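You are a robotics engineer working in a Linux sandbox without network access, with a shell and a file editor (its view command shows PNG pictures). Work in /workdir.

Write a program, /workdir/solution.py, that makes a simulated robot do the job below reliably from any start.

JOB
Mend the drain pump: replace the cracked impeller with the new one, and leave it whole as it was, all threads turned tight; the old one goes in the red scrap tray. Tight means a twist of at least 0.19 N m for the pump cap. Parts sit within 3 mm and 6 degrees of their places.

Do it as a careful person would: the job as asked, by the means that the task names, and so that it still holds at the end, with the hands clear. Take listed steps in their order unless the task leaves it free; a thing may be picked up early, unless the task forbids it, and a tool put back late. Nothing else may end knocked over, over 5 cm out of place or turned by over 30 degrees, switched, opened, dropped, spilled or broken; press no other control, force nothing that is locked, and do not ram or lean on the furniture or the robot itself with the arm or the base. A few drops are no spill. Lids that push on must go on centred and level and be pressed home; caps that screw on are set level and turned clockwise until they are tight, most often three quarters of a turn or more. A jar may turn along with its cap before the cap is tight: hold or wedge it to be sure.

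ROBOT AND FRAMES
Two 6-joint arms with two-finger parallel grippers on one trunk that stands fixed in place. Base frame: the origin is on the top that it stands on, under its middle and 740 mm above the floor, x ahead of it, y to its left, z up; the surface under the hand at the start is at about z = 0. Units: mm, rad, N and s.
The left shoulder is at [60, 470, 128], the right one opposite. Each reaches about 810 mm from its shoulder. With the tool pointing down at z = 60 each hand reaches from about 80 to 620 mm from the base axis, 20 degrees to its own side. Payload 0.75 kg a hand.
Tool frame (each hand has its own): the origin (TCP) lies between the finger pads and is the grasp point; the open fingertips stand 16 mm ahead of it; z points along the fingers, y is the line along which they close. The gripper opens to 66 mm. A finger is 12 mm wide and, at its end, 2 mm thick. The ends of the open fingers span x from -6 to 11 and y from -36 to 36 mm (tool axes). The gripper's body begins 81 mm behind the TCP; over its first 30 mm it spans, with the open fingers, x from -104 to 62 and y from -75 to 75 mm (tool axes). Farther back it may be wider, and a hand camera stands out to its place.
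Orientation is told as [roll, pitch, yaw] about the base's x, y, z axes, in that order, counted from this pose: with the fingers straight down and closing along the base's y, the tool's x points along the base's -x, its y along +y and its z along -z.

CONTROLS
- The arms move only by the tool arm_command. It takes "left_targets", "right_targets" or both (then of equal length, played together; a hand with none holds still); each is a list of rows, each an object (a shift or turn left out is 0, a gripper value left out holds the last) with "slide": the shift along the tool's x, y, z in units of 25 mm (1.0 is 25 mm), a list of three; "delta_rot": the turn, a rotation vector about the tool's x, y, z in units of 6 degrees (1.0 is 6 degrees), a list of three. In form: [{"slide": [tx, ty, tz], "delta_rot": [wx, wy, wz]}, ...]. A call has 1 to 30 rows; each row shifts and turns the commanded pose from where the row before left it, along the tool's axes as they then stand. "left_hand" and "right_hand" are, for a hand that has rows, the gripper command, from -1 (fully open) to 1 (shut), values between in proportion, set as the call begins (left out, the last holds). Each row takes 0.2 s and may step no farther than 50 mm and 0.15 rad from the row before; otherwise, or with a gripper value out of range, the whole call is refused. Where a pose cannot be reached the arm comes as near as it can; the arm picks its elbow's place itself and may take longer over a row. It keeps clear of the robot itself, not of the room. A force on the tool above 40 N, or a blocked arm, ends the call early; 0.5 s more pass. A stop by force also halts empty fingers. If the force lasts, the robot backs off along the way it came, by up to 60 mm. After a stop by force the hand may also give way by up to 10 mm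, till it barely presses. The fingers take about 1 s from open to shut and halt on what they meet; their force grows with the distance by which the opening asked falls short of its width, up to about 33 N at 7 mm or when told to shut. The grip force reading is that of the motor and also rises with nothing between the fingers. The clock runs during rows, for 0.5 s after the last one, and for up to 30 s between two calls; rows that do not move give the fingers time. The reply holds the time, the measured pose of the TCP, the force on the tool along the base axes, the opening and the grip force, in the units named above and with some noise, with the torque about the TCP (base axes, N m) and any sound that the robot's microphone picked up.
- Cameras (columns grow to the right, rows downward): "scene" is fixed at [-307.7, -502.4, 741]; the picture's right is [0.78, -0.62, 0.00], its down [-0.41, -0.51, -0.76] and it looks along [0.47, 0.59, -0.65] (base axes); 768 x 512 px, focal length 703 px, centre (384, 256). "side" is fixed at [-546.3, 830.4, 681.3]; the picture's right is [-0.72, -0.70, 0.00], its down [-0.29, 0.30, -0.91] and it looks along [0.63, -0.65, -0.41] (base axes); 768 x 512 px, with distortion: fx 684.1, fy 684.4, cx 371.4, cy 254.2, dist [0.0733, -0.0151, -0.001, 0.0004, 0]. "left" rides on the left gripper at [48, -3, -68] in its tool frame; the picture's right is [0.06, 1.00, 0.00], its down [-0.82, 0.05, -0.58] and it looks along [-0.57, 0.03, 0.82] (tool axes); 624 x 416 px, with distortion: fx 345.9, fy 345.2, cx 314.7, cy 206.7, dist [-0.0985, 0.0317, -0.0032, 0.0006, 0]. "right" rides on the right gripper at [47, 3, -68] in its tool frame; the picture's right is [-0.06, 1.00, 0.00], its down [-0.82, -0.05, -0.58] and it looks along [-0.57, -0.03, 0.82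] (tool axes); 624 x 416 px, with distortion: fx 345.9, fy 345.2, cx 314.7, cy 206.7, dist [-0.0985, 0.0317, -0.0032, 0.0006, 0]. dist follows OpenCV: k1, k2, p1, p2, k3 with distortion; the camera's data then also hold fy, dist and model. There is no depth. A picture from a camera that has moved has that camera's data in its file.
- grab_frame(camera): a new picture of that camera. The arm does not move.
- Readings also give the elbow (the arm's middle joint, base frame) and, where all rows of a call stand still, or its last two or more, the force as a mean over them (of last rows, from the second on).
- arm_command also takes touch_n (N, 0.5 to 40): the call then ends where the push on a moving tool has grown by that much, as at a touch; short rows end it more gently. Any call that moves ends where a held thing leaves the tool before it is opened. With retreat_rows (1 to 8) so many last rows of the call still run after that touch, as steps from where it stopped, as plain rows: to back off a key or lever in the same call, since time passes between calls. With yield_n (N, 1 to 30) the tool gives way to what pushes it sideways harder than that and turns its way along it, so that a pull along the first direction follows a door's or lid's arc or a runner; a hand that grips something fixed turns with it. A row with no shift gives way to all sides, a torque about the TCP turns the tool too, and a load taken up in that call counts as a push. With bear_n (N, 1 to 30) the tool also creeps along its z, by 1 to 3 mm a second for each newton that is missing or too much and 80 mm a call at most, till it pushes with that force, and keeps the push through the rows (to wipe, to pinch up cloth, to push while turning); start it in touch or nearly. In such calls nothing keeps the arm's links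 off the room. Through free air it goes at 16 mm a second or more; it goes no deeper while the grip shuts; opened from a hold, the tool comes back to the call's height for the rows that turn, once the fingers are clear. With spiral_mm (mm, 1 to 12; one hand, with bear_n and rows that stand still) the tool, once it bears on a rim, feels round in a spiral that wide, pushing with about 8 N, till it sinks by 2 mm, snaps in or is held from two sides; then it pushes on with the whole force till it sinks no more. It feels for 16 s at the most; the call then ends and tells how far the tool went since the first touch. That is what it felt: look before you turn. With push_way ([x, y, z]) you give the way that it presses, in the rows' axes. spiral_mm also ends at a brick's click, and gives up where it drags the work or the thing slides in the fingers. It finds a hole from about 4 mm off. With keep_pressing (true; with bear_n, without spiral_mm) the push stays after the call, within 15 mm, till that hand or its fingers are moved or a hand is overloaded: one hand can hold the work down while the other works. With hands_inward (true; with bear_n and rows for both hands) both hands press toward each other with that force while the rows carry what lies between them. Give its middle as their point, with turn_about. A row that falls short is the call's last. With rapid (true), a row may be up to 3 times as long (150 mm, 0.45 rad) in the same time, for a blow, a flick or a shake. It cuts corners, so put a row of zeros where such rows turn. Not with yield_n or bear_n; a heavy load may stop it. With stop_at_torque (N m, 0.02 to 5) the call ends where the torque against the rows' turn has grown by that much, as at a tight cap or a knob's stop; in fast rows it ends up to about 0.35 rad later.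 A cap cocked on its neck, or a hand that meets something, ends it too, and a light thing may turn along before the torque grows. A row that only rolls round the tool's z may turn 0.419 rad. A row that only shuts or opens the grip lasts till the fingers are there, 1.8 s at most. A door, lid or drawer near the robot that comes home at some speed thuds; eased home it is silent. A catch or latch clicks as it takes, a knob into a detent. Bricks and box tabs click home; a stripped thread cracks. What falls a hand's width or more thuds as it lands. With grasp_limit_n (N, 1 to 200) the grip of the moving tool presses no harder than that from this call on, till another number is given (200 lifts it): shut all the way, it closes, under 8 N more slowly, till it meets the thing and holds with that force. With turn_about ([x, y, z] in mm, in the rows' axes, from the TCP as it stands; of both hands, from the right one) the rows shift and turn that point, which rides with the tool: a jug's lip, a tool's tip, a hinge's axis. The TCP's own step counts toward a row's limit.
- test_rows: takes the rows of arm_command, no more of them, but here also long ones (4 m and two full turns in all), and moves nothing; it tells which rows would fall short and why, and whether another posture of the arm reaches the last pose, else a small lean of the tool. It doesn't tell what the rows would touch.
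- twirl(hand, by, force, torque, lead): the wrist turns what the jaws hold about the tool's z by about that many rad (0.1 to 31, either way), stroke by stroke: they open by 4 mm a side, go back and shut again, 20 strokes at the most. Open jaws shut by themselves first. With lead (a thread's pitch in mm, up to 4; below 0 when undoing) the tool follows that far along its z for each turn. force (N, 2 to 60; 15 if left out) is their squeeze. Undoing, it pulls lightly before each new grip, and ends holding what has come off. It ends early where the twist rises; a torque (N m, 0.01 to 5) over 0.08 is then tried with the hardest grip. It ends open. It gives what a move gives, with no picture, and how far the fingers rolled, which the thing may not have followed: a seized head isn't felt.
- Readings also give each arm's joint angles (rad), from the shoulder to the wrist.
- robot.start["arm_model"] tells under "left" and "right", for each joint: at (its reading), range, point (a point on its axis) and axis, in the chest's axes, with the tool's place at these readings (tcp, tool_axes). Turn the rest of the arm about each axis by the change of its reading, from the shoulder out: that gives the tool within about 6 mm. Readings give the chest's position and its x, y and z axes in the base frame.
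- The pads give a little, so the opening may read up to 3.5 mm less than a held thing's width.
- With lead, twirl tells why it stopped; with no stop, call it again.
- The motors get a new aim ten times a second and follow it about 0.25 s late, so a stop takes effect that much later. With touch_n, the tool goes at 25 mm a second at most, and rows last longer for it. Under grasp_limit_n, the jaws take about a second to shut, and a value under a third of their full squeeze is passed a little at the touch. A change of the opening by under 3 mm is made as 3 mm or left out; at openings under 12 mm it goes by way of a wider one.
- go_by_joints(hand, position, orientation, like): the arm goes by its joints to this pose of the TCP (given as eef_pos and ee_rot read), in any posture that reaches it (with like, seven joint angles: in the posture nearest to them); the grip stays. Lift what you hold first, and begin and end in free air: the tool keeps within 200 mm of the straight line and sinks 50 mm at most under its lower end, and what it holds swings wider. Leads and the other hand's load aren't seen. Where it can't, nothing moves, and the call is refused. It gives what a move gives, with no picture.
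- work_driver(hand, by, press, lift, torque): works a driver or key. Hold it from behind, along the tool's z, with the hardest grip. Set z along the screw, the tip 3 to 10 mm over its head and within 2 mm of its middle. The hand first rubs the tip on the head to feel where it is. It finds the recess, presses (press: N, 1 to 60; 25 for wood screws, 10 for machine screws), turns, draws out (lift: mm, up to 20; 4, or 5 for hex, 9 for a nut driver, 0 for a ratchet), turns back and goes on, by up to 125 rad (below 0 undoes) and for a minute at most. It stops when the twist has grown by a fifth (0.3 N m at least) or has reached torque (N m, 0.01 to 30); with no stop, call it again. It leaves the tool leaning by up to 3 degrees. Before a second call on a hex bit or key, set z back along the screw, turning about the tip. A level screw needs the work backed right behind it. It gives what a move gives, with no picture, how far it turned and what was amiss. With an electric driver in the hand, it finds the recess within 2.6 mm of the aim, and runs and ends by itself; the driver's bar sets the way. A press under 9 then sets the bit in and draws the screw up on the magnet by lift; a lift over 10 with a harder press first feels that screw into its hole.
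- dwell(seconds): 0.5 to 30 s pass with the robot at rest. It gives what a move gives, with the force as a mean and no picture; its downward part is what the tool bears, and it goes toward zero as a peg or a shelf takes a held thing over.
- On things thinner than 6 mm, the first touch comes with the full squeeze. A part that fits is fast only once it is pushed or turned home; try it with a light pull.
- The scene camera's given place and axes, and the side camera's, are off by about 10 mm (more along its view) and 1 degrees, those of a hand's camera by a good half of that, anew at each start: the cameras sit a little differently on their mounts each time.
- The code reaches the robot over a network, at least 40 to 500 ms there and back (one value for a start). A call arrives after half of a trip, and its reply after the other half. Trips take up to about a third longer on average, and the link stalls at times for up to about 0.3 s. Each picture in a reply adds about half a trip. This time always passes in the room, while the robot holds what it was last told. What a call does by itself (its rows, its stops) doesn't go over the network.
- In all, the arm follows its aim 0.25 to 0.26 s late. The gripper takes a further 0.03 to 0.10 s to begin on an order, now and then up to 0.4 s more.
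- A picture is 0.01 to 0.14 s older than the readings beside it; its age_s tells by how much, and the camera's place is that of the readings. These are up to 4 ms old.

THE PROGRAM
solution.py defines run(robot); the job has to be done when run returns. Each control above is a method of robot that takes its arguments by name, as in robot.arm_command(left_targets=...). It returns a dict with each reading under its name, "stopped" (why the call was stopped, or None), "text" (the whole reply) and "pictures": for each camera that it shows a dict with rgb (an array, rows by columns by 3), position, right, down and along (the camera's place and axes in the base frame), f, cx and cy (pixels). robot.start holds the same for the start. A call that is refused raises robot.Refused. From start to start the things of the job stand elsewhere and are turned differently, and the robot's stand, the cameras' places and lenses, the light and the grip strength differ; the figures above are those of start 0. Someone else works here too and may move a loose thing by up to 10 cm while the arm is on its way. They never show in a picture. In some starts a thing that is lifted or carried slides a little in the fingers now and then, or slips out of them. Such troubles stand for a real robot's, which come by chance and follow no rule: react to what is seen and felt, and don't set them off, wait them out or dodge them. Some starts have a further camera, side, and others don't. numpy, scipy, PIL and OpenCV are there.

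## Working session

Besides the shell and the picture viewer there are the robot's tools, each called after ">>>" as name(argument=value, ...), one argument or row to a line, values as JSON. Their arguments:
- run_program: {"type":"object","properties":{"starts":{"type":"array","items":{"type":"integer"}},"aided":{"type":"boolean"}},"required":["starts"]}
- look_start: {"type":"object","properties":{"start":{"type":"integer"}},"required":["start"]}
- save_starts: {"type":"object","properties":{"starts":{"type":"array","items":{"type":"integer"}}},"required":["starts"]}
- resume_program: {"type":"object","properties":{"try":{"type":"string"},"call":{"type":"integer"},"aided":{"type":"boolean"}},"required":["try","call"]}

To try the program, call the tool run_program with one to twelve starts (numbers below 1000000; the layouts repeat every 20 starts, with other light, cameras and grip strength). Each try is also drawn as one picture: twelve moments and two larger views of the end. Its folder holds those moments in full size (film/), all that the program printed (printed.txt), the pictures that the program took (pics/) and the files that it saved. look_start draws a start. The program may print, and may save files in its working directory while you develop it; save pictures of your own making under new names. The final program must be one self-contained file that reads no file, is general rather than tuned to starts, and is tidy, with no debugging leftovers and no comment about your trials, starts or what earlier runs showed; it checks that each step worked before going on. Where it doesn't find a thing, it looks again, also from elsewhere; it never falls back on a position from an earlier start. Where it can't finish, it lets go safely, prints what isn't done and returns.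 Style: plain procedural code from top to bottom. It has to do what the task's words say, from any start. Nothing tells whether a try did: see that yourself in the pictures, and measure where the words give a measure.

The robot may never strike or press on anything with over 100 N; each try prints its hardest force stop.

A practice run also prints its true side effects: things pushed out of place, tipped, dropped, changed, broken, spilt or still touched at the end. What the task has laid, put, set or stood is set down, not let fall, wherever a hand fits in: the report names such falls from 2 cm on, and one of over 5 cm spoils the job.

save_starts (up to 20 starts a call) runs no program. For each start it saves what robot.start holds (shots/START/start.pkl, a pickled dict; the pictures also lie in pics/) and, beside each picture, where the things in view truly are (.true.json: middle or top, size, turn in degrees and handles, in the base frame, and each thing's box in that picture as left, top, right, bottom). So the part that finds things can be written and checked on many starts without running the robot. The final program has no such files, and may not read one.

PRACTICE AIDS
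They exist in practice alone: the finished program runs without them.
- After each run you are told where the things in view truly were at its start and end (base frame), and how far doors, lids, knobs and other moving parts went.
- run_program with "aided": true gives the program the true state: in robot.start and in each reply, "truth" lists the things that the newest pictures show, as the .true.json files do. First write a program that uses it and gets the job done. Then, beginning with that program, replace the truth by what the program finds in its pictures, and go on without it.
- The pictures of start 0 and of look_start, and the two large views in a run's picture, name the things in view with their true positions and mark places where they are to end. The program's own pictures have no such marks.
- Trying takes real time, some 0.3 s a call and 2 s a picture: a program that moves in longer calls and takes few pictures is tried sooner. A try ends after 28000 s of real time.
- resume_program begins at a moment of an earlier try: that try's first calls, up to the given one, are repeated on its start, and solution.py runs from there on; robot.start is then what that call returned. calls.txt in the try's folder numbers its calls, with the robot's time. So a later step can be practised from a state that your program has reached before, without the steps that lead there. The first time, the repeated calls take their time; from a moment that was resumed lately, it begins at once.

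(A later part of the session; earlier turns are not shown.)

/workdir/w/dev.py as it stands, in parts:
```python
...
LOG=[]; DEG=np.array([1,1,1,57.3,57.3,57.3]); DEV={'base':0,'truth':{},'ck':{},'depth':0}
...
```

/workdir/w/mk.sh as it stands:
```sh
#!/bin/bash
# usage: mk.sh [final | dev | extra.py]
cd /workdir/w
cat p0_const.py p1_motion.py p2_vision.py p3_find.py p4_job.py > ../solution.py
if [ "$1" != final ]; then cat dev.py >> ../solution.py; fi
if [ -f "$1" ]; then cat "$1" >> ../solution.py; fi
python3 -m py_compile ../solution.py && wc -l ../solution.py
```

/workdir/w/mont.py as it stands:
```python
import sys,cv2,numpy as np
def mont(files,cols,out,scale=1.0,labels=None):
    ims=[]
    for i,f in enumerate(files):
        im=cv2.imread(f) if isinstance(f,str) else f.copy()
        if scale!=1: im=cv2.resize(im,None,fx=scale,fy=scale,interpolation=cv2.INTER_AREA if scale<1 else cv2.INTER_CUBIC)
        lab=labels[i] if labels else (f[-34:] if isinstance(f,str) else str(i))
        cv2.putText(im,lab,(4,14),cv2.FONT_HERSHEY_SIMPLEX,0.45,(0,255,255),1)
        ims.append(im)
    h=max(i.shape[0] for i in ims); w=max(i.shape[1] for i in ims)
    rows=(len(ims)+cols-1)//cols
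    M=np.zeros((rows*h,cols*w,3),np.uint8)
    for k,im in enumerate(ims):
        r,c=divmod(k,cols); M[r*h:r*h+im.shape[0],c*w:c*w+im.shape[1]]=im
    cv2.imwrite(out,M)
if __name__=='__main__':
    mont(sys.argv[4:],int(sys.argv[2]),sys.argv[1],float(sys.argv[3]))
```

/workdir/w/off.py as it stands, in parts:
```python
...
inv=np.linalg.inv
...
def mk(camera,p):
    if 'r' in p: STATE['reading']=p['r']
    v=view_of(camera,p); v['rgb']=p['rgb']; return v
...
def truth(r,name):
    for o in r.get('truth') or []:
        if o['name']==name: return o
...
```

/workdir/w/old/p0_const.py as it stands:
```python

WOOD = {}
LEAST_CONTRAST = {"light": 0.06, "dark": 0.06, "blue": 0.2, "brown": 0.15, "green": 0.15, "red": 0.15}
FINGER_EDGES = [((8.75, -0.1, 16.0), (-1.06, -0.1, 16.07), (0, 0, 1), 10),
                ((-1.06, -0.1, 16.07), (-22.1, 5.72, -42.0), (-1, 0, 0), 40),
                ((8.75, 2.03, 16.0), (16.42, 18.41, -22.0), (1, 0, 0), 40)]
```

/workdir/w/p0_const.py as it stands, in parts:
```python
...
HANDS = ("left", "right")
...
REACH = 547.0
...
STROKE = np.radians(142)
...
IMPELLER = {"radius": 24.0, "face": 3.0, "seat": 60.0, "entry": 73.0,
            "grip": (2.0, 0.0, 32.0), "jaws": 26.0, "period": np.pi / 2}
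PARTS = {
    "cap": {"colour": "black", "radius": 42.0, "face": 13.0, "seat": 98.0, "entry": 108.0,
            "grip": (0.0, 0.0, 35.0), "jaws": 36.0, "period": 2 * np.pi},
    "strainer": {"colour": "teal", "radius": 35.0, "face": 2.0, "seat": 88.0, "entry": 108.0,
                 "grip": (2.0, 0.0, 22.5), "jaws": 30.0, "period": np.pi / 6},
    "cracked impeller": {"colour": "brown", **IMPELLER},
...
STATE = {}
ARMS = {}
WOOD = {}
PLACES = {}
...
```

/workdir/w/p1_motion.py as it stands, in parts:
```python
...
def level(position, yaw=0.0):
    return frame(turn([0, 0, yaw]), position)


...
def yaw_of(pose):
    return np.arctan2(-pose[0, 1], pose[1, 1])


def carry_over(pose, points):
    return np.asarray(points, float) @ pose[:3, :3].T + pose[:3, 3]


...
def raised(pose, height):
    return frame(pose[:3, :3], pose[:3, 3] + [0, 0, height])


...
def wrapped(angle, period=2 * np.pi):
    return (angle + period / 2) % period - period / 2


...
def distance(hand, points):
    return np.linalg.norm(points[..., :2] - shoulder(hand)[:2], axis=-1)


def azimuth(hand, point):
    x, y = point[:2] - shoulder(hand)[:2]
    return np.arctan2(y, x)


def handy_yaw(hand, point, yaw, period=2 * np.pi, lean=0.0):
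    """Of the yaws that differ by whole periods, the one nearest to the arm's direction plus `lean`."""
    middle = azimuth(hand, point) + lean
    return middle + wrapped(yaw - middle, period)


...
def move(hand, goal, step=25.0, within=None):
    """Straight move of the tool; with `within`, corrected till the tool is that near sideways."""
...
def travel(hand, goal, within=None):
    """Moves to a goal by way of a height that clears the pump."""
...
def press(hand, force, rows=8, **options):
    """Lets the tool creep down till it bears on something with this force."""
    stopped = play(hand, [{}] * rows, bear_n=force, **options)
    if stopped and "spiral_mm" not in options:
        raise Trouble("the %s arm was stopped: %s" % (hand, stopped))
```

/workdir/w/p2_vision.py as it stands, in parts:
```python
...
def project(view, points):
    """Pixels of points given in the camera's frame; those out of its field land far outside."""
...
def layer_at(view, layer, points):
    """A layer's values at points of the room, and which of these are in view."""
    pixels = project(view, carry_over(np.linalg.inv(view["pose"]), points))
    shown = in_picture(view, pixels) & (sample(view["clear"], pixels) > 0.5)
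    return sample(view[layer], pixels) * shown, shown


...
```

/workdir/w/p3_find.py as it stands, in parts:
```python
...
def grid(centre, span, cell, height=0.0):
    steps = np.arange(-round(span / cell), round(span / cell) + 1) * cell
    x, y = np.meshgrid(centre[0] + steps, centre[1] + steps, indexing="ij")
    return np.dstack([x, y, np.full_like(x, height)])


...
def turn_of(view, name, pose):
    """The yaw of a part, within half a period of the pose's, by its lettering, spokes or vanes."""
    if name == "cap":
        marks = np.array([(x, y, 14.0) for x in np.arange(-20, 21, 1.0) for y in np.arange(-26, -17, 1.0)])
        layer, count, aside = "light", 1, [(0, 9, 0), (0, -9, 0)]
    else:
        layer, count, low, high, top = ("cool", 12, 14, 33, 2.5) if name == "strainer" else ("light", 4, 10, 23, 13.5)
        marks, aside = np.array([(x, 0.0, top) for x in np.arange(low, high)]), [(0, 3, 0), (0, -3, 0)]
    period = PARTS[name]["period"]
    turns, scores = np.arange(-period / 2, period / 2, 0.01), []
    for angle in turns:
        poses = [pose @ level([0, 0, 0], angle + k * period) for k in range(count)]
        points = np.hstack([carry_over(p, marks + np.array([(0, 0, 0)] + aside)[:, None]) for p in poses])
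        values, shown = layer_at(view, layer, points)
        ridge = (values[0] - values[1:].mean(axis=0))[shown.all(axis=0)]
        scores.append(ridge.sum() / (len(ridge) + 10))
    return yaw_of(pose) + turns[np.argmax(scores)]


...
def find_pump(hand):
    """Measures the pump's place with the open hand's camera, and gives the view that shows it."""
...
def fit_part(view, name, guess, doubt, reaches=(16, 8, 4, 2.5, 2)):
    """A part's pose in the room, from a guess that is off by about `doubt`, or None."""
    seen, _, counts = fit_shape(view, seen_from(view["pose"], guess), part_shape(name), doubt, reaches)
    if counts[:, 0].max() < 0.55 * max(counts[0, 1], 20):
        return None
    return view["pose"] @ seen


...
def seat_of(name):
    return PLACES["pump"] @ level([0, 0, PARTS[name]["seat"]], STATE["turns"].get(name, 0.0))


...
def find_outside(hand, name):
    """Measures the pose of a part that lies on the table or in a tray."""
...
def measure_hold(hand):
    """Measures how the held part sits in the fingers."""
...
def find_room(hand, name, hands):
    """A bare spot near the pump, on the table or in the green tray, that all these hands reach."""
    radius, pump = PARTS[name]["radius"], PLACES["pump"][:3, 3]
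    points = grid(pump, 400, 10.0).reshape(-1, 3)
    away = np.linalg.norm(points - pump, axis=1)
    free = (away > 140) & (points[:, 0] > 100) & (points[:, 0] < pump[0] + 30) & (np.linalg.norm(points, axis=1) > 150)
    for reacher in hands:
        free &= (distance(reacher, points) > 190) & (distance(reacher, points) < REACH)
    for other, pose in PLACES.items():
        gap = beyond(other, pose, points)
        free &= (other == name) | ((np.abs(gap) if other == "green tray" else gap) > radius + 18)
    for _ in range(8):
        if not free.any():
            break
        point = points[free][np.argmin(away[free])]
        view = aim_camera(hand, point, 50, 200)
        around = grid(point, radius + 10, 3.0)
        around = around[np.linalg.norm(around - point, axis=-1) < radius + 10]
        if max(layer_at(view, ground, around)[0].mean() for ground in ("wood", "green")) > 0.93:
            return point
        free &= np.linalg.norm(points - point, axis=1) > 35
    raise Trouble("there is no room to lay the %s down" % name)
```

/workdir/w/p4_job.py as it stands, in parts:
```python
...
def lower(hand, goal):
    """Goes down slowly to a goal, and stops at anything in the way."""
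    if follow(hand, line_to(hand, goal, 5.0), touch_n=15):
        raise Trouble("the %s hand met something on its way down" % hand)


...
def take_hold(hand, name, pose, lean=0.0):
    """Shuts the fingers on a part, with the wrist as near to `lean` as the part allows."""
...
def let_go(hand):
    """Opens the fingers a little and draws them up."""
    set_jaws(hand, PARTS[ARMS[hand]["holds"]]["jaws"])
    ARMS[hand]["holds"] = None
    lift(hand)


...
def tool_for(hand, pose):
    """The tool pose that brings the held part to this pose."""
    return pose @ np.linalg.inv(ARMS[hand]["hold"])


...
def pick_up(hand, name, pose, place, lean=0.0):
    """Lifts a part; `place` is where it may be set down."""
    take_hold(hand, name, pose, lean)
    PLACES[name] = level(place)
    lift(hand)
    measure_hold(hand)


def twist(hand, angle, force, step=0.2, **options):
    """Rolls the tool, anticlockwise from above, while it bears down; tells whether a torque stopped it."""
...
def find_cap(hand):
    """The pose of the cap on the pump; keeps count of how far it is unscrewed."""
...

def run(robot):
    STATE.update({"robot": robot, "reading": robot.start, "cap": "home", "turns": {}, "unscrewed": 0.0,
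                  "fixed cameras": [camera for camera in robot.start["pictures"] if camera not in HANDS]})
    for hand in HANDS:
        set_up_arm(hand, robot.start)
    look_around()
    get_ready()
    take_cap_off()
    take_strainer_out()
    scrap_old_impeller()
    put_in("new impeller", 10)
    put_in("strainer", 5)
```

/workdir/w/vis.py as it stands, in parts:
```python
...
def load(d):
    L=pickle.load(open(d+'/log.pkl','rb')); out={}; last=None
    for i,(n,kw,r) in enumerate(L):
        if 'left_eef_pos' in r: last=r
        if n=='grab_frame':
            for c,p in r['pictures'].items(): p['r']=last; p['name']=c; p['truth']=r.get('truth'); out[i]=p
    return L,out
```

```bash
cd /workdir && cut -c1-230 runs/014_start0/printed.txt | head -90
```

```text
[0 t=0] > look_around[]
[5 t=6] > get_ready[]
  [7 t=10] calibrate_mount['left'] True [ 41.1  -7.1 -71.8]
  [12 t=16] find_pump['left'] (259.5 41.6 0.0 | 113.2 tilt 0.0) true(255 39 0 | -66 tilt 0) off=[ 0.    0.12  0.08 -2.04 -0.26 -3.41]
  [22 t=29] calibrate_arm['left'] (260.8 43.4 0.0 | 115.0 tilt 0.0) true(255 39 0 | -66 tilt 0) off=[-0.06  0.03  0.24 -2.04 -0.28 -1.67]
  [26 t=34] find_tray['green tray', 'left'] (268.0 328.0 0.0 | 72.0 tilt 0.0)true(258 325 0 | -108 tilt 0)
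  [32 t=40] colour_share['new impeller'] 0.99
  [32 t=40] find_outside['left', 'new impeller'] (206.8 299.1 2.2 | -17.5 tilt 0.0)true(204 296 4 | -108 tilt 0)
[32 t=40] > take_cap_off[]
  [35 t=45] find_room['left', 'cap'] [160.76 -56.62   0.  ]
  [38 t=48] find_pump['left'] (261.2 43.6 0.0 | 114.9 tilt 0.0) true(255 39 0 | -66 tilt 0) off=[-0.06  0.03  0.23 -2.05 -0.26 -1.66]
  [38 t=48] colour_share['cap'] 0.94
  [38 t=48] find_in_pump['left', 'cap'] (261.2 43.6 97.8 | -61.6 tilt 0.0)true(255 39 98 | -66 tilt 0)
  [38 t=48] find_cap['left'] unscrewed 0.0
  [41 t=53] move['left']{'step': 30, 'within': 1.5} err [-0.45  0.27 -1.7   0.26 -0.11 -0.11]
  [42 t=55] lower['left'] err [ 2.13  0.94  5.04 -0.13  0.7  -0.08]
  [43 t=56] move['left']{'within': 1.0} err [-0.5   0.37 -1.84 -0.1  -0.11 -0.09]
  [44 t=57] take_hold['left', 'cap', np.float64(-1.239183768915974)] tool(260.2 43.7 129.8 | -62.5 tilt 0.4) F=[-2.2, 5.5, -0.2] T=[-0.24, -0.04, -0.12] op=13.1 tcp in part [-0.49 -0.06 31.99] tilt [0.36 0.12]
  [45 t=60] twist['left', np.float64(2.478367537831948), 6] False tool(260.1 42.5 131.0 | 79.8 tilt 0.2) F=[1.0, -2.9, 6.3] T=[0.05, 0.08, -0.05] op=13.0
  [50 t=70] find_pump['left'] (261.3 43.7 0.0 | 115.0 tilt 0.0) true(255 39 0 | -66 tilt 0) off=[-0.06  0.03  0.23 -2.05 -0.27 -1.66]
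  [50 t=70] colour_share['cap'] 0.96
  [50 t=70] find_in_pump['left', 'cap'] (261.2 43.7 99.0 | 80.5 tilt 0.0)true(255 39 99 | 78 tilt 0)
  [50 t=70] find_cap['left'] unscrewed 142.0
  [52 t=74] move['left']{'step': 30, 'within': 1.5} err [-0.75 -0.19 -2.35 -0.13 -0.43 -0.01]
  [53 t=76] lower['left'] err [ 1.8  -1.55  2.74  0.4   0.37 -0.05]
  [56 t=79] move['left']{'within': 1.0} err [-0.86 -0.17 -0.36 -0.18 -0.06  0.51]
  [57 t=80] take_hold['left', 'cap', np.float64(-1.239183768915974)] tool(260.7 44.5 133.5 | -99.2 tilt 0.3) F=[-3.8, 6.4, 0.2] T=[-0.15, -0.06, -0.03] op=13.0 tcp in part [ 0.73 -0.18 34.43] tilt [ 0.17 -0.3 ]
  [58 t=83] twist['left', np.float64(2.478367537831948), 6] False tool(259.3 42.5 134.8 | 42.3 tilt 0.4) F=[-1.0, 1.3, 8.7] T=[0.36, 0.25, -0.06] op=13.0
  [63 t=92] find_pump['left'] (260.9 43.9 0.0 | 114.9 tilt 0.0) true(255 39 0 | -66 tilt 0) off=[-0.06  0.04  0.23 -2.05 -0.26 -1.66]
  [63 t=92] colour_share['cap'] 0.95
  [63 t=92] find_in_pump['left', 'cap'] (261.0 43.7 100.1 | -130.0 tilt 0.0)true(255 39 100 | -139 tilt 0)
  [63 t=92] find_cap['left'] unscrewed 291.7
  [65 t=97] move['left']{'step': 30, 'within': 1.5} err [-0.89  0.49 -2.   -0.19 -0.22  0.05]
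  [66 t=98] lower['left'] err [ 0.9  -1.95  2.29  0.22  0.06 -0.02]
  [68 t=101] move['left']{'within': 1.0} err [-0.2   0.83 -1.52 -0.19  0.02 -0.05]
  [69 t=102] take_hold['left', 'cap', np.float64(-1.239183768915974)] tool(261.8 45.0 134.3 | -130.0 tilt 0.2) F=[3.7, -9.0, -0.1] T=[0.13, 0.01, -0.01] op=13.0 tcp in part [-1.5   0.08 34.28] tilt [-0.07 -0.14]
  [70 t=105] twist['left', np.float64(2.478367537831948), 6] False tool(258.3 43.1 135.0 | 10.9 tilt 1.3) F=[-0.2, -3.4, 8.9] T=[0.54, -0.02, -0.08] op=13.0
  [76 t=114] find_pump['left'] (260.8 43.7 0.0 | 114.9 tilt 0.0) true(255 39 0 | -66 tilt 0) off=[-0.06  0.04  0.24 -2.05 -0.26 -1.66]
  [76 t=114] colour_share['cap'] 0.98
  [76 t=114] find_in_pump['left', 'cap'] (261.0 43.6 101.5 | 12.2 tilt 0.0)true(255 39 102 | 10 tilt 0)
  [76 t=114] find_cap['left'] unscrewed 433.8
  [78 t=120] move['left']{'step': 30, 'within': 1.5} err [ 0.44  0.17 -2.47 -0.42  0.3  -0.23]
  [79 t=122] lower['left'] err [-0.33 -0.94  1.18  0.21 -0.22  0.14]
  [80 t=123] move['left']{'within': 1.0} err [ 0.52  0.39 -1.15 -0.14  0.14 -0.39]
  [81 t=124] take_hold['left', 'cap', np.float64(-1.239183768915974)] tool(260.5 43.4 135.2 | -168.3 tilt 0.2) F=[-0.2, -1.0, 2.2] T=[-0.05, -0.11, 0.0] op=13.0 tcp in part [-0.53  0.06 33.64] tilt [-0.19  0.09]
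  [82 t=127] twist['left', np.float64(2.478367537831948), 6] False tool(260.4 43.5 136.2 | -26.9 tilt 0.3) F=[-1.0, 2.1, 7.5] T=[-0.07, -0.23, -0.02] op=13.0
  [87 t=134] find_pump['left'] (261.3 43.4 0.0 | 115.0 tilt 0.0) true(255 39 0 | -66 tilt 0) off=[-0.06  0.05  0.24 -2.05 -0.26 -1.66]
  [87 t=134] colour_share['cap'] 0.95
  [87 t=134] find_in_pump['left', 'cap'] (261.3 43.4 102.5 | 156.2 tilt 0.0)true(255 39 103 | 153 tilt 0)
  [87 t=134] find_cap['left'] unscrewed 577.8
  [90 t=142] move['left']{'step': 30, 'within': 1.5} err [-0.23 -0.23 -0.1  -0.08  0.23  0.15]
  [91 t=144] lower['left'] err [-1.95 -1.81  3.59  0.36 -0.33 -0.46]
  [92 t=145] move['left']{'within': 1.0} err [-0.13 -0.05 -2.38  0.05  0.    0.36]
  [93 t=146] take_hold['left', 'cap', np.float64(-1.239183768915974)] tool(261.0 43.0 134.9 | 156.7 tilt 0.2) F=[1.0, -1.6, 3.8] T=[0.03, -0.07, -0.02] op=13.0 tcp in part [ 0.12 -0.06 32.4 ] tilt [-0.11  0.11]
  [94 t=149] twist['left', np.float64(2.478367537831948), 6] False tool(260.2 43.8 136.1 | -62.1 tilt 0.1) F=[-1.6, 2.9, 7.8] T=[-0.05, 0.04, -0.06] op=13.0
  [99 t=155] find_pump['left'] (260.8 43.7 0.0 | 114.9 tilt 0.0) true(255 39 0 | -66 tilt 0) off=[-0.06  0.05  0.24 -2.05 -0.26 -1.66]
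  [99 t=155] colour_share['cap'] 0.94
  [99 t=155] find_in_pump['left', 'cap'] (260.9 43.8 103.6 | -60.1 tilt 0.0)true(255 39 104 | -64 tilt 0)
  [99 t=155] find_cap['left'] unscrewed 721.6
  [102 t=160] move['left']{'step': 30, 'within': 1.5} err [ 1.09  0.5  -0.02  0.04  0.31 -0.04]
  [103 t=162] lower['left'] err [-0.01 -0.22  0.77 -0.2   0.48 -0.33]
  [105 t=164] move['left']{'within': 1.0} err [ 0.26 -0.3  -1.02 -0.1   0.03  0.09]
  [106 t=165] take_hold['left', 'cap', np.float64(-1.239183768915974)] tool(260.6 43.0 137.8 | -60.4 tilt 0.1) F=[5.9, -9.7, -0.7] T=[0.2, 0.13, -0.01] op=13.0 tcp in part [ 0.54  0.05 34.17] tilt [-0.08 -0.1 ]
  [107 t=168] twist['left', np.float64(2.478367537831948), 6] False tool(260.3 43.7 138.9 | 81.0 tilt 1.1) F=[2.0, -4.5, 9.8] T=[0.47, 0.18, -0.08] op=13.0
  [113 t=179] find_pump['left'] (261.2 43.5 0.0 | 114.9 tilt 0.0) true(255 39 0 | -66 tilt 0) off=[-0.06  0.05  0.25 -2.05 -0.26 -1.66]
  [113 t=179] colour_share['cap'] 0.96
  [113 t=179] find_in_pump['left', 'cap'] (261.1 43.6 104.8 | 82.6 tilt 0.0)true(255 39 105 | 80 tilt 0)
  [113 t=179] find_cap['left'] unscrewed 864.3
  [115 t=183] move['left']{'step': 30, 'within': 1.5} err [-0.64  0.46 -1.6  -0.4  -0.28 -0.15]
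  [116 t=185] lower['left'] err [ 1.62 -0.23  0.75  0.37  0.36  0.2 ]
  [117 t=186] move['left']{'within': 1.0} err [-0.09  0.69 -0.75  0.   -0.15  0.09]
  [118 t=187] take_hold['left', 'cap', np.float64(-1.239183768915974)] tool(260.6 44.0 139.0 | -97.9 tilt 0.1) F=[-0.2, -2.2, 4.2] T=[0.17, -0.03, -0.03] op=13.0 tcp in part [ 0.32 -0.04 34.14] tilt [ 0.06 -0.06]
  [119 t=190] twist['left', np.float64(2.478367537831948), 6] False tool(259.7 43.1 139.3 | 43.7 tilt 0.2) F=[0.9, -1.4, 5.7] T=[0.07, 0.1, -0.08] op=13.0
  [121 t=192] measure_hold['left'] tcp in part [ 0.36 -0.04 33.57] tilt [ 0.01 -0.09] held(260.2 45.2 126.8 | -135.2 tilt 0.7)true(255 41 126 | -137 tilt 1)
  [121 t=192] > set_down['left']
    [124 t=201] lower['left'] err [-0.66  1.83 -0.84  0.07 -0.28  0.33]
    [125 t=202] press['left', 3]{'rows': 5} tool(159.2 -57.9 34.8 | -78.9 tilt 0.2) F=[1.4, -2.7, 11.7] T=[0.48, 0.02, -0.07] op=13.0 held(159.2 -58.4 1.3 | 101.6 tilt 0.2)
[127 t=207] > take_strainer_out[]
  [129 t=210] find_room['left', 'strainer'] [171.17 153.53   0.  ]
  [132 t=213] find_pump['left'] (260.8 44.0 0.0 | 114.9 tilt 0.0) true(255 39 0 | -66 tilt 0) off=[-0.06  0.03  0.21 -2.04 -0.22 -1.67]
  [135 t=216] colour_share['strainer'] 0.76
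  [135 t=216] find_in_pump['left', 'strainer'] (260.8 44.0 88.0 | 114.8 tilt 0.0)true(255 39 88 | -66 tilt 0)
  [135 t=216] > pick_up['left', 'strainer']
    [138 t=220] move['left']{'step': 30, 'within': 1.5} err [ 0.05  0.18 -1.77  0.18  0.02 -0.11]
    [139 t=222] lower['left'] err [ 1.16  0.57  3.23  0.11  0.3  -0.24]
    [141 t=224] move['left']{'within': 1.0} err [-0.15  0.22 -2.1  -0.14 -0.26 -0.02]
    [142 t=225] take_hold['left', 'strainer', 0.0] tool(260.9 42.9 108.4 | -65.4 tilt 0.4) F=[-1.6, -0.3, 2.1] T=[-0.23, -0.09, -0.01] op=12.4 tcp in part [-1.04 -0.01 20.42] tilt [ 0.38 -0.03]
    [144 t=227] measure_hold['left'] tcp in part [-1.28 -0.07 19.51] tilt [ 0.35 -0.17] held(260.7 45.9 142.2 | 114.7 tilt 0.4)true(255 41 141 | -66 tilt 0)
  [144 t=227] > set_down['left']
    [147 t=233] lower['left'] err [-0.06  0.85  0.04  0.02 -0.28  0.3 ]
```

View /workdir/runs/014_start0/film.png

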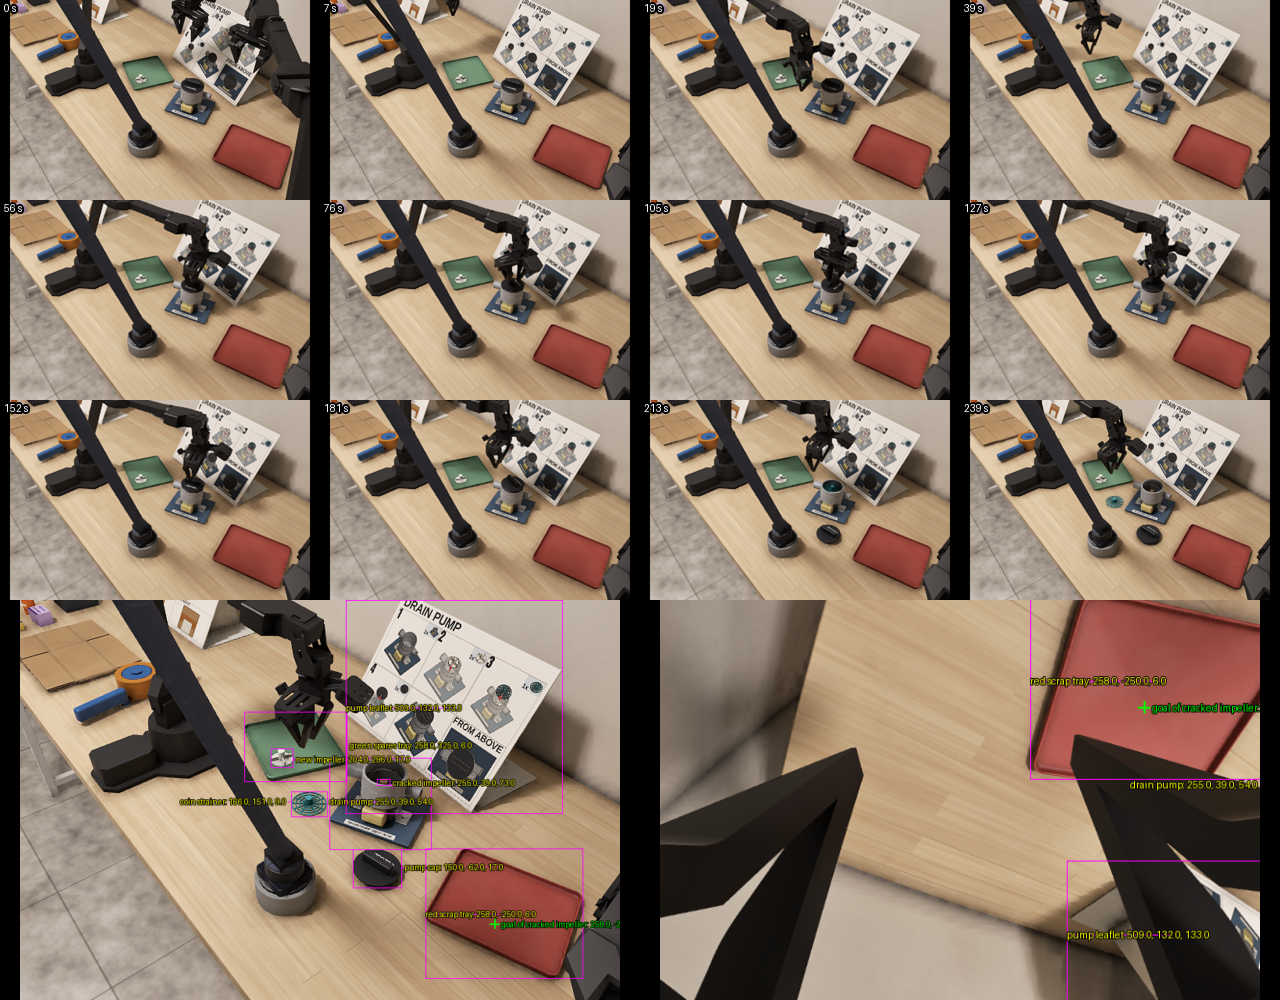

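```bash
cd /workdir && python3 - <<'EOF'
s=open('w/off.py').read()
s+='''
def loadrun(d):
    """new-format logs: returns LOG and dict index -> picture (with reading and snapshot)"""
    L=pickle.load(open(d+'/log.pkl','rb')); out={}; last=None
    for i,(n,kw,r,snap) in enumerate(L):
        if 'left_eef_pos' in r: last=r
        if n=='grab_frame':
            for c,p in r['pictures'].items():
                p['png']=p['rgb']; p['r']=last; p['name']=c; p['truth']=r.get('truth'); p['snap']=snap; out[i]=p
    return L,out
import copy
def restore(p):
    s=copy.deepcopy(p['snap'])
    for d,k in ((ARMS,'ARMS'),(PLACES,'PLACES'),(WOOD,'WOOD'),(STATE,'STATE')): d.clear(); d.update(s[k])
    p=dict(p); p['rgb']=cv2.imdecode(p['png'],1)
    return mk(p['name'],p)
def rectify(v,pose,z,span,cell=0.25):
    pts=grid((0,0),span,cell,z); px=project(v,carry_over(inv(v['pose'])@pose,pts))
    return cv2.remap(v['rgb'][...,::-1].copy(),px[...,0].astype(np.float32),px[...,1].astype(np.float32),cv2.INTER_CUBIC)
'''
open('w/off.py','w').write(s)
EOF
cat > w/b6.py <<'EOF'
exec(open('w/off.py').read())
L,P=loadrun('runs/014_start0'); ims=[]
for i in (38,50,63,76,87,99,113):
    v=restore(P[i]); o=truth(P[i],'pump cap'); d=yaw_of(PLACES['pump'])-np.radians(114)
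    pose=fit_part(v,'cap',level(PLACES['pump'][:3,3]+[0,0,101]),[0.5,0.5,5,.005,.005,.001])
    pose=level(pose[:3,3],np.radians(o['yaw'])+d)
    im=rectify(v,pose,14,45,0.2); im=(255*(im/255)**0.6).astype(np.uint8)
    for k in range(-40,41,10):
        cv2.line(im,(225+5*k,0),(225+5*k,8),(0,255,255)); cv2.line(im,(0,225+5*k),(8,225+5*k),(0,255,255))
    ims.append(im)
ims.append(np.mean(ims,axis=0).astype(np.uint8))
mont(ims,4,'w/m1.png',1)
EOF
python3 w/b6.py
```

```text
(no output)
```

View /workdir/w/m1.png

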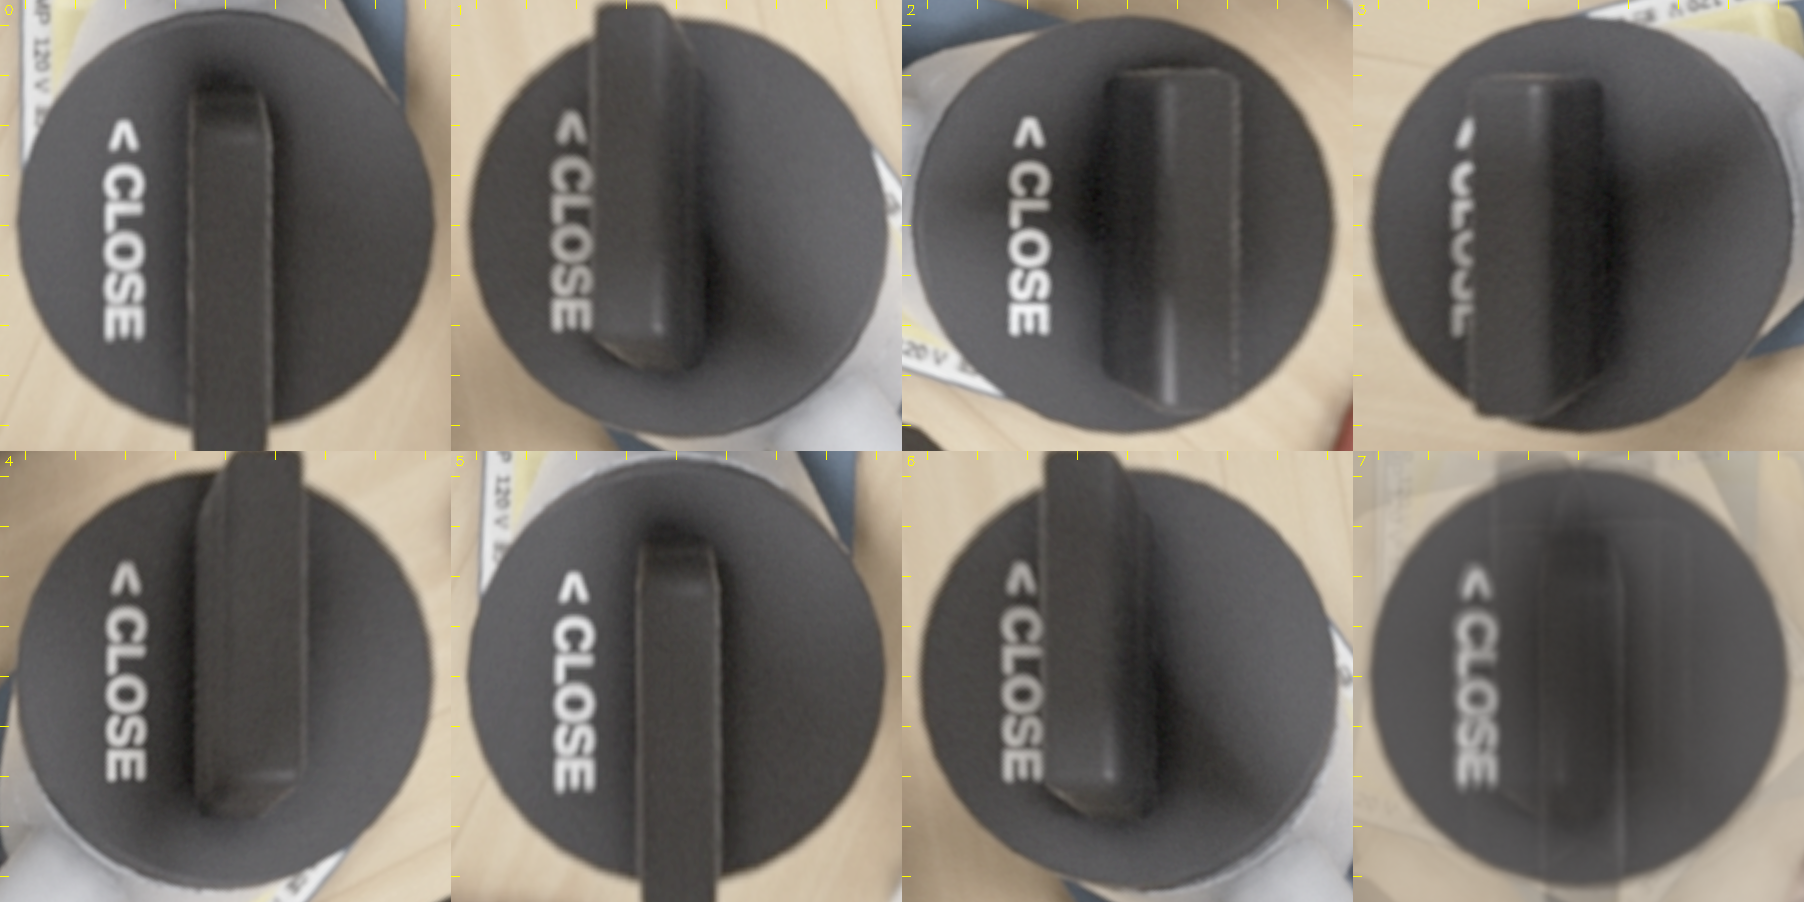

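```bash
cd /workdir && cat > w/b7.py <<'EOF'
exec(open('w/off.py').read())
L,P=loadrun('runs/014_start0'); items=[]
for i in (38,50,63,76,87,99,113):
    v=restore(P[i]); o=truth(P[i],'pump cap'); d=yaw_of(PLACES['pump'])-np.radians(114)
    pose=fit_part(v,'cap',level(PLACES['pump'][:3,3]+[0,0,101]),[0.5,0.5,5,.005,.005,.001])
    items.append((v,level(pose[:3,3],np.radians(o['yaw'])+d)))
def t(view,pose,marks,aside):
    turns=np.arange(-np.pi,np.pi,0.01); sc=[]
    for a in turns:
        pts=carry_over(pose@level([0,0,0],a),marks+np.array([(0,0,0)]+aside)[:,None])
        val,sh=layer_at(view,'light',pts); r=(val[0]-val[1:].mean(0))[sh.all(0)]; sc.append(r.sum()/(len(r)+10))
    sc=np.array(sc); k=np.argmax(sc); far=abs(wrapped(turns-turns[k]))>0.6
    return np.degrees(turns[k]),sc[far].max()/sc[k]
for z in (14,15,16):
  for xs,ys,aside in (((-21,22),(-23.5,-22.5,-21.5),[(0,-3.5,0)]),((-12,22),(-23.5,-22.5,-21.5),[(0,-3.5,0)]),((-21,22),np.arange(-23.5,-16.6,1),[(0,-8,0),(0,8,0)]),((-21,22),np.arange(-23.5,-16.6,1),[(0,-8,0)]),((-21,22),np.arange(-22,-18.1,1),[(0,-7,0)])):
    marks=np.array([(x,y,z) for x in np.arange(xs[0],xs[1]+.1,1) for y in ys])
    R=np.array([t(v,p,marks,aside) for v,p in items]); print(z,xs,len(ys),len(aside),R[:,0],'sd %.1f'%R[:,0].std(),R[:,1].max().round(2))
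EOF
python3 w/b7.py
```

```text
14 (-21, 22) 3 1 [-0.09 -2.38 -0.09 -1.24 -1.24 -0.66 -1.81] sd 0.8 0.26
14 (-12, 22) 3 1 [-0.09 -2.38  1.63 -2.38 -0.09 -0.09 -2.38] sd 1.5 0.16
14 (-21, 22) 7 2 [ 0.48 -1.81  1.63 -1.24 -0.09  0.48 -1.81] sd 1.2 0.27
14 (-21, 22) 7 1 [ 0.48 -1.81  1.05 -1.24 -0.09  0.48 -1.81] sd 1.1 0.26
14 (-21, 22) 4 1 [-1.81 -4.1  -1.81  2.2  -2.38 -0.66 -4.1 ] sd 2.0 0.37
15 (-21, 22) 3 1 [-0.66 -1.24 -1.24 -1.24 -1.24 -0.66 -1.24] sd 0.3 0.24
15 (-12, 22) 3 1 [ 0.48 -0.66 -0.09 -1.24 -0.09  0.48 -0.66] sd 0.6 0.16
15 (-21, 22) 7 2 [ 0.48 -0.66  0.48 -0.66 -0.09  0.48 -0.66] sd 0.5 0.23
15 (-21, 22) 7 1 [ 0.48 -0.66  0.48 -0.66 -0.09  0.48 -0.66] sd 0.5 0.25
15 (-21, 22) 4 1 [-2.38 -2.96 -2.38  1.63 -2.96 -2.38 -2.96] sd 1.5 0.34
16 (-21, 22) 3 1 [-1.24 -0.66 -1.81 -1.81 -1.24 -1.24 -0.66] sd 0.4 0.26
16 (-12, 22) 3 1 [ 0.48  0.48 -1.24 -0.09 -0.09 -0.09  0.48] sd 0.6 0.16
16 (-21, 22) 7 2 [ 0.48  1.05 -0.66 -0.09 -0.09 -0.09  1.05] sd 0.6 0.24
16 (-21, 22) 7 1 [ 0.48  1.05 -0.66 -0.09 -0.09 -0.09  1.05] sd 0.6 0.26
16 (-21, 22) 4 1 [-2.38 -1.81 -3.53 -0.66 -2.96 -2.38 -1.81] sd 0.9 0.31
```

```bash
cd /workdir/w && python3 - <<'EOF'
s=open('p3_find.py').read()
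s=s.replace('''        marks = np.array([(x, y, 14.0) for x in np.arange(-20, 21, 1.0) for y in np.arange(-26, -17, 1.0)])
        layer, count, aside = "light", 1, [(0, 9, 0), (0, -9, 0)]''','''        marks = np.array([(x, y, 15.5) for x in range(-12, 23) for y in (-23.5, -22.5, -21.5)])
        layer, count, aside = "light", 1, [(0, -3.5, 0)]''')
s=s.replace('''    for reacher in hands:
        free &= (distance(reacher, points) > 190) & (distance(reacher, points) < REACH)
''','''    for reacher in HANDS:
        reach = distance(reacher, points)
        free &= (reach > 190) & (reach < REACH) if reacher in hands else reach > REACH + radius + 50
''')
s=s.replace('''that all these hands reach."""''','''that only these hands reach."""''')
open('p3_find.py','w').write(s)
s=open('p0_const.py').read()
s=s.replace('"grip": (0.0, 0.0, 35.0)','"grip": (0.0, 0.0, 36.5)').replace('(2.0, 0.0, 22.5)','(2.0, 0.0, 23.5)').replace('(2.0, 0.0, 32.0)','(2.0, 0.0, 33.0)').replace('"face": 13.0','"face": 15.0')
open('p0_const.py','w').write(s)
s=open('p4_job.py').read()
s=s.replace('''def run(robot):''','''def put_cap_on():
    hand, part = STATE["worker"], PARTS["cap"]
    find_pump(hand)
    pose = find_outside(hand, "cap")
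    seat = seat_of("cap") @ level([0, 0, 0], STATE["unscrewed"])
    in_hand = handy_yaw(hand, seat[:3, 3], yaw_of(seat), np.pi, STROKE / 2) - yaw_of(seat)
    pick_up(hand, "cap", pose, pose[:3, 3], wrapped(yaw_of(pose) + in_hand - azimuth(hand, pose[:3, 3])))
    travel(hand, tool_for(hand, raised(seat, 122 - part["seat"])), within=2.0)
    measure_hold(hand)
    entry = tool_for(hand, raised(seat, part["entry"] + 4 - part["seat"]))
    lower(hand, entry)
    move(hand, entry, within=0.7)
    press(hand, 6, rows=10)
    del PLACES["cap"]
    STATE["cap"] = "loose"


def screw_cap_home():
    hand = STATE["worker"]
    while STATE["unscrewed"] > 0.6:
        if not ARMS[hand]["holds"]:
            take_hold(hand, "cap", find_cap(hand), STROKE / 2)
        angle = min(STROKE, STATE["unscrewed"] - 0.5)
        twist(hand, -angle, 8, stop_at_torque=0.25)
        STATE["unscrewed"] -= angle
        let_go(hand)
    find_cap(hand)


def run(robot):''')
s+='''    put_cap_on()
    screw_cap_home()
'''
open('p4_job.py','w').write(s)
EOF
./mk.sh dev
```

```text
1123 ../solution.py
```

>>> run_program(
  starts=[0],
  aided=true,
)

```text
start 0: the program ran to its end; ended at 436 s after 295 calls; force stops 0; side effects: pump strainer is still touched; picture: runs/015_start0/film.png
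truly, at the start (base frame, mm): drain pump middle [255.0, 39.0, 54.0], turned -66.0 degrees; new impeller middle [204.0, 296.0, 17.0], turned -108.0 degrees; pump cap middle [255.0, 39.0, 115.0], turned -66.0 degrees; pump scrap top [258.0, -250.0, 4.0], turned -70.0 degrees; pump leaflet middle [509.0, 132.0, 133.0], turned -95.0 degrees; red scrap tray middle [258.0, -250.0, 6.0], turned -70.0 degrees; green spares tray middle [258.0, 325.0, 6.0], turned -108.0 degrees
truly, at the end (base frame, mm): drain pump middle [255.0, 39.0, 54.0], turned -66.0 degrees; new impeller middle [255.0, 39.0, 73.0], turned -155.0 degrees; coin strainer middle [255.0, 39.0, 108.0], turned -64.0 degrees; pump cap middle [198.0, 169.0, 17.0], turned 115.0 degrees; cracked impeller middle [258.0, -248.0, 17.0], turned -131.0 degrees; pump scrap top [258.0, -250.0, 4.0], turned -70.0 degrees; pump leaflet middle [509.0, 132.0, 133.0], turned -95.0 degrees; red scrap tray middle [258.0, -250.0, 6.0], turned -70.0 degrees; green spares tray middle [258.0, 325.0, 6.0], turned -108.0 degrees
 60.0 | 117.2 tilt 0.0)true(255 39 60 | -155 tilt 0)
[270 t=398] > put_in['strainer', 5]
  [274 t=401] find_pump['left'] (260.2 44.5 0.0 | 114.9 tilt 0.0) true(255 39 0 | -66 tilt 0) off=[-0.05 -0.01  0.25 -2.02 -0.14 -1.64]
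  [279 t=406] colour_share['strainer'] 0.54
  [279 t=406] find_outside['left', 'strainer'] (97.1 162.1 0.9 | 7.3 tilt 0.0)true(93 160 0 | -83 tilt 0)
  [279 t=406] > pick_up['left', 'strainer']
    [282 t=410] move['left']{'step': 30, 'within': 1.5} err [-0.36 -0.41 -0.24 -0.14 -0.13  0.3 ]
    [283 t=412] lower['left'] err [3.61 0.18 2.43 0.06 0.27 0.29]
    [284 t=413] move['left']{'within': 1.0} err [ 0.99  0.06  0.15  0.04  0.08 -0.24]
    [285 t=414] take_hold['left', 'strainer', 0.0] tool(97.2 160.0 23.2 | -82.9 tilt 0.1) F=[0.1, -3.5, 5.6] T=[0.24, 0.06, -0.02] op=12.4 tcp in part [-0.02 -2.16 22.26] tilt [-0.14  0.04]
    [287 t=418] measure_hold['left'] tcp in part [-0.15 -2.05 21.65] tilt [-0.68 -0.08] held(97.8 165.8 141.4 | 7.4 tilt 1.1)true(94 162 139 | -83 tilt 1)
  [289 t=422] move['left']{'step': 30, 'within': 2.0} err [ 1.69 -0.    2.66 -0.12  0.2  -0.04]
  [290 t=422] measure_hold['left'] tcp in part [ 0.18 -2.24 21.86] tilt [-0.36 -0.2 ] held(260.6 42.8 124.5 | 25.3 tilt 0.5)true(256 38 123 | -65 tilt 1)
  [291 t=423] lower['left'] err [-0.26 -0.09 -0.69  0.21  0.27 -0.24]
  [293 t=425] move['left']{'within': 0.7} err [-0.   -0.43 -0.61  0.03 -0.1   0.47]
  [294 t=429] press['left', 5]{'rows': 15} tool(261.7 40.2 127.3 | -64.7 tilt 0.9) F=[-0.1, 1.1, 7.8] T=[-0.01, 0.04, -0.03] op=12.4 held(260.6 42.0 105.4 | 25.6 tilt 0.5)
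      [295] !! ['the left tool went since the first touch: [-0.3, 0.8, -6.1]', 'stopped in row 8 (left hand): it sank and bears again, or is held from two sides; the commanded pose is now the measured one']
  [295 t=436] press['left', 5]{'spiral_mm': 4} tool(261.3 40.9 121.3 | -64.8 tilt 0.4) F=[-1.0, 1.8, 0.7] T=[-0.16, -0.14, -0.03] op=12.4 held(260.2 42.9 99.4 | 25.5 tilt 0.1)
[295 t=436] put_in['strainer', 5] RAISED Trouble('the strainer does not go in')
Traceback (most recent call last):
  File "solution.py", line 1121, in run
    try: _run(Proxy(robot))
         ~~~~^^^^^^^^^^^^^^
  File "solution.py", line 1036, in run
    put_in("strainer", 5)
    ~~~~~~^^^^^^^^^^^^^^^
  File "solution.py", line 1083, in g
    try: out=f(*a,**k)
             ~^^^^^^^^
  File "solution.py", line 989, in put_in
    raise Trouble("the %s does not go in" % name)
<run_path>.Trouble: the strainer does not go in
```

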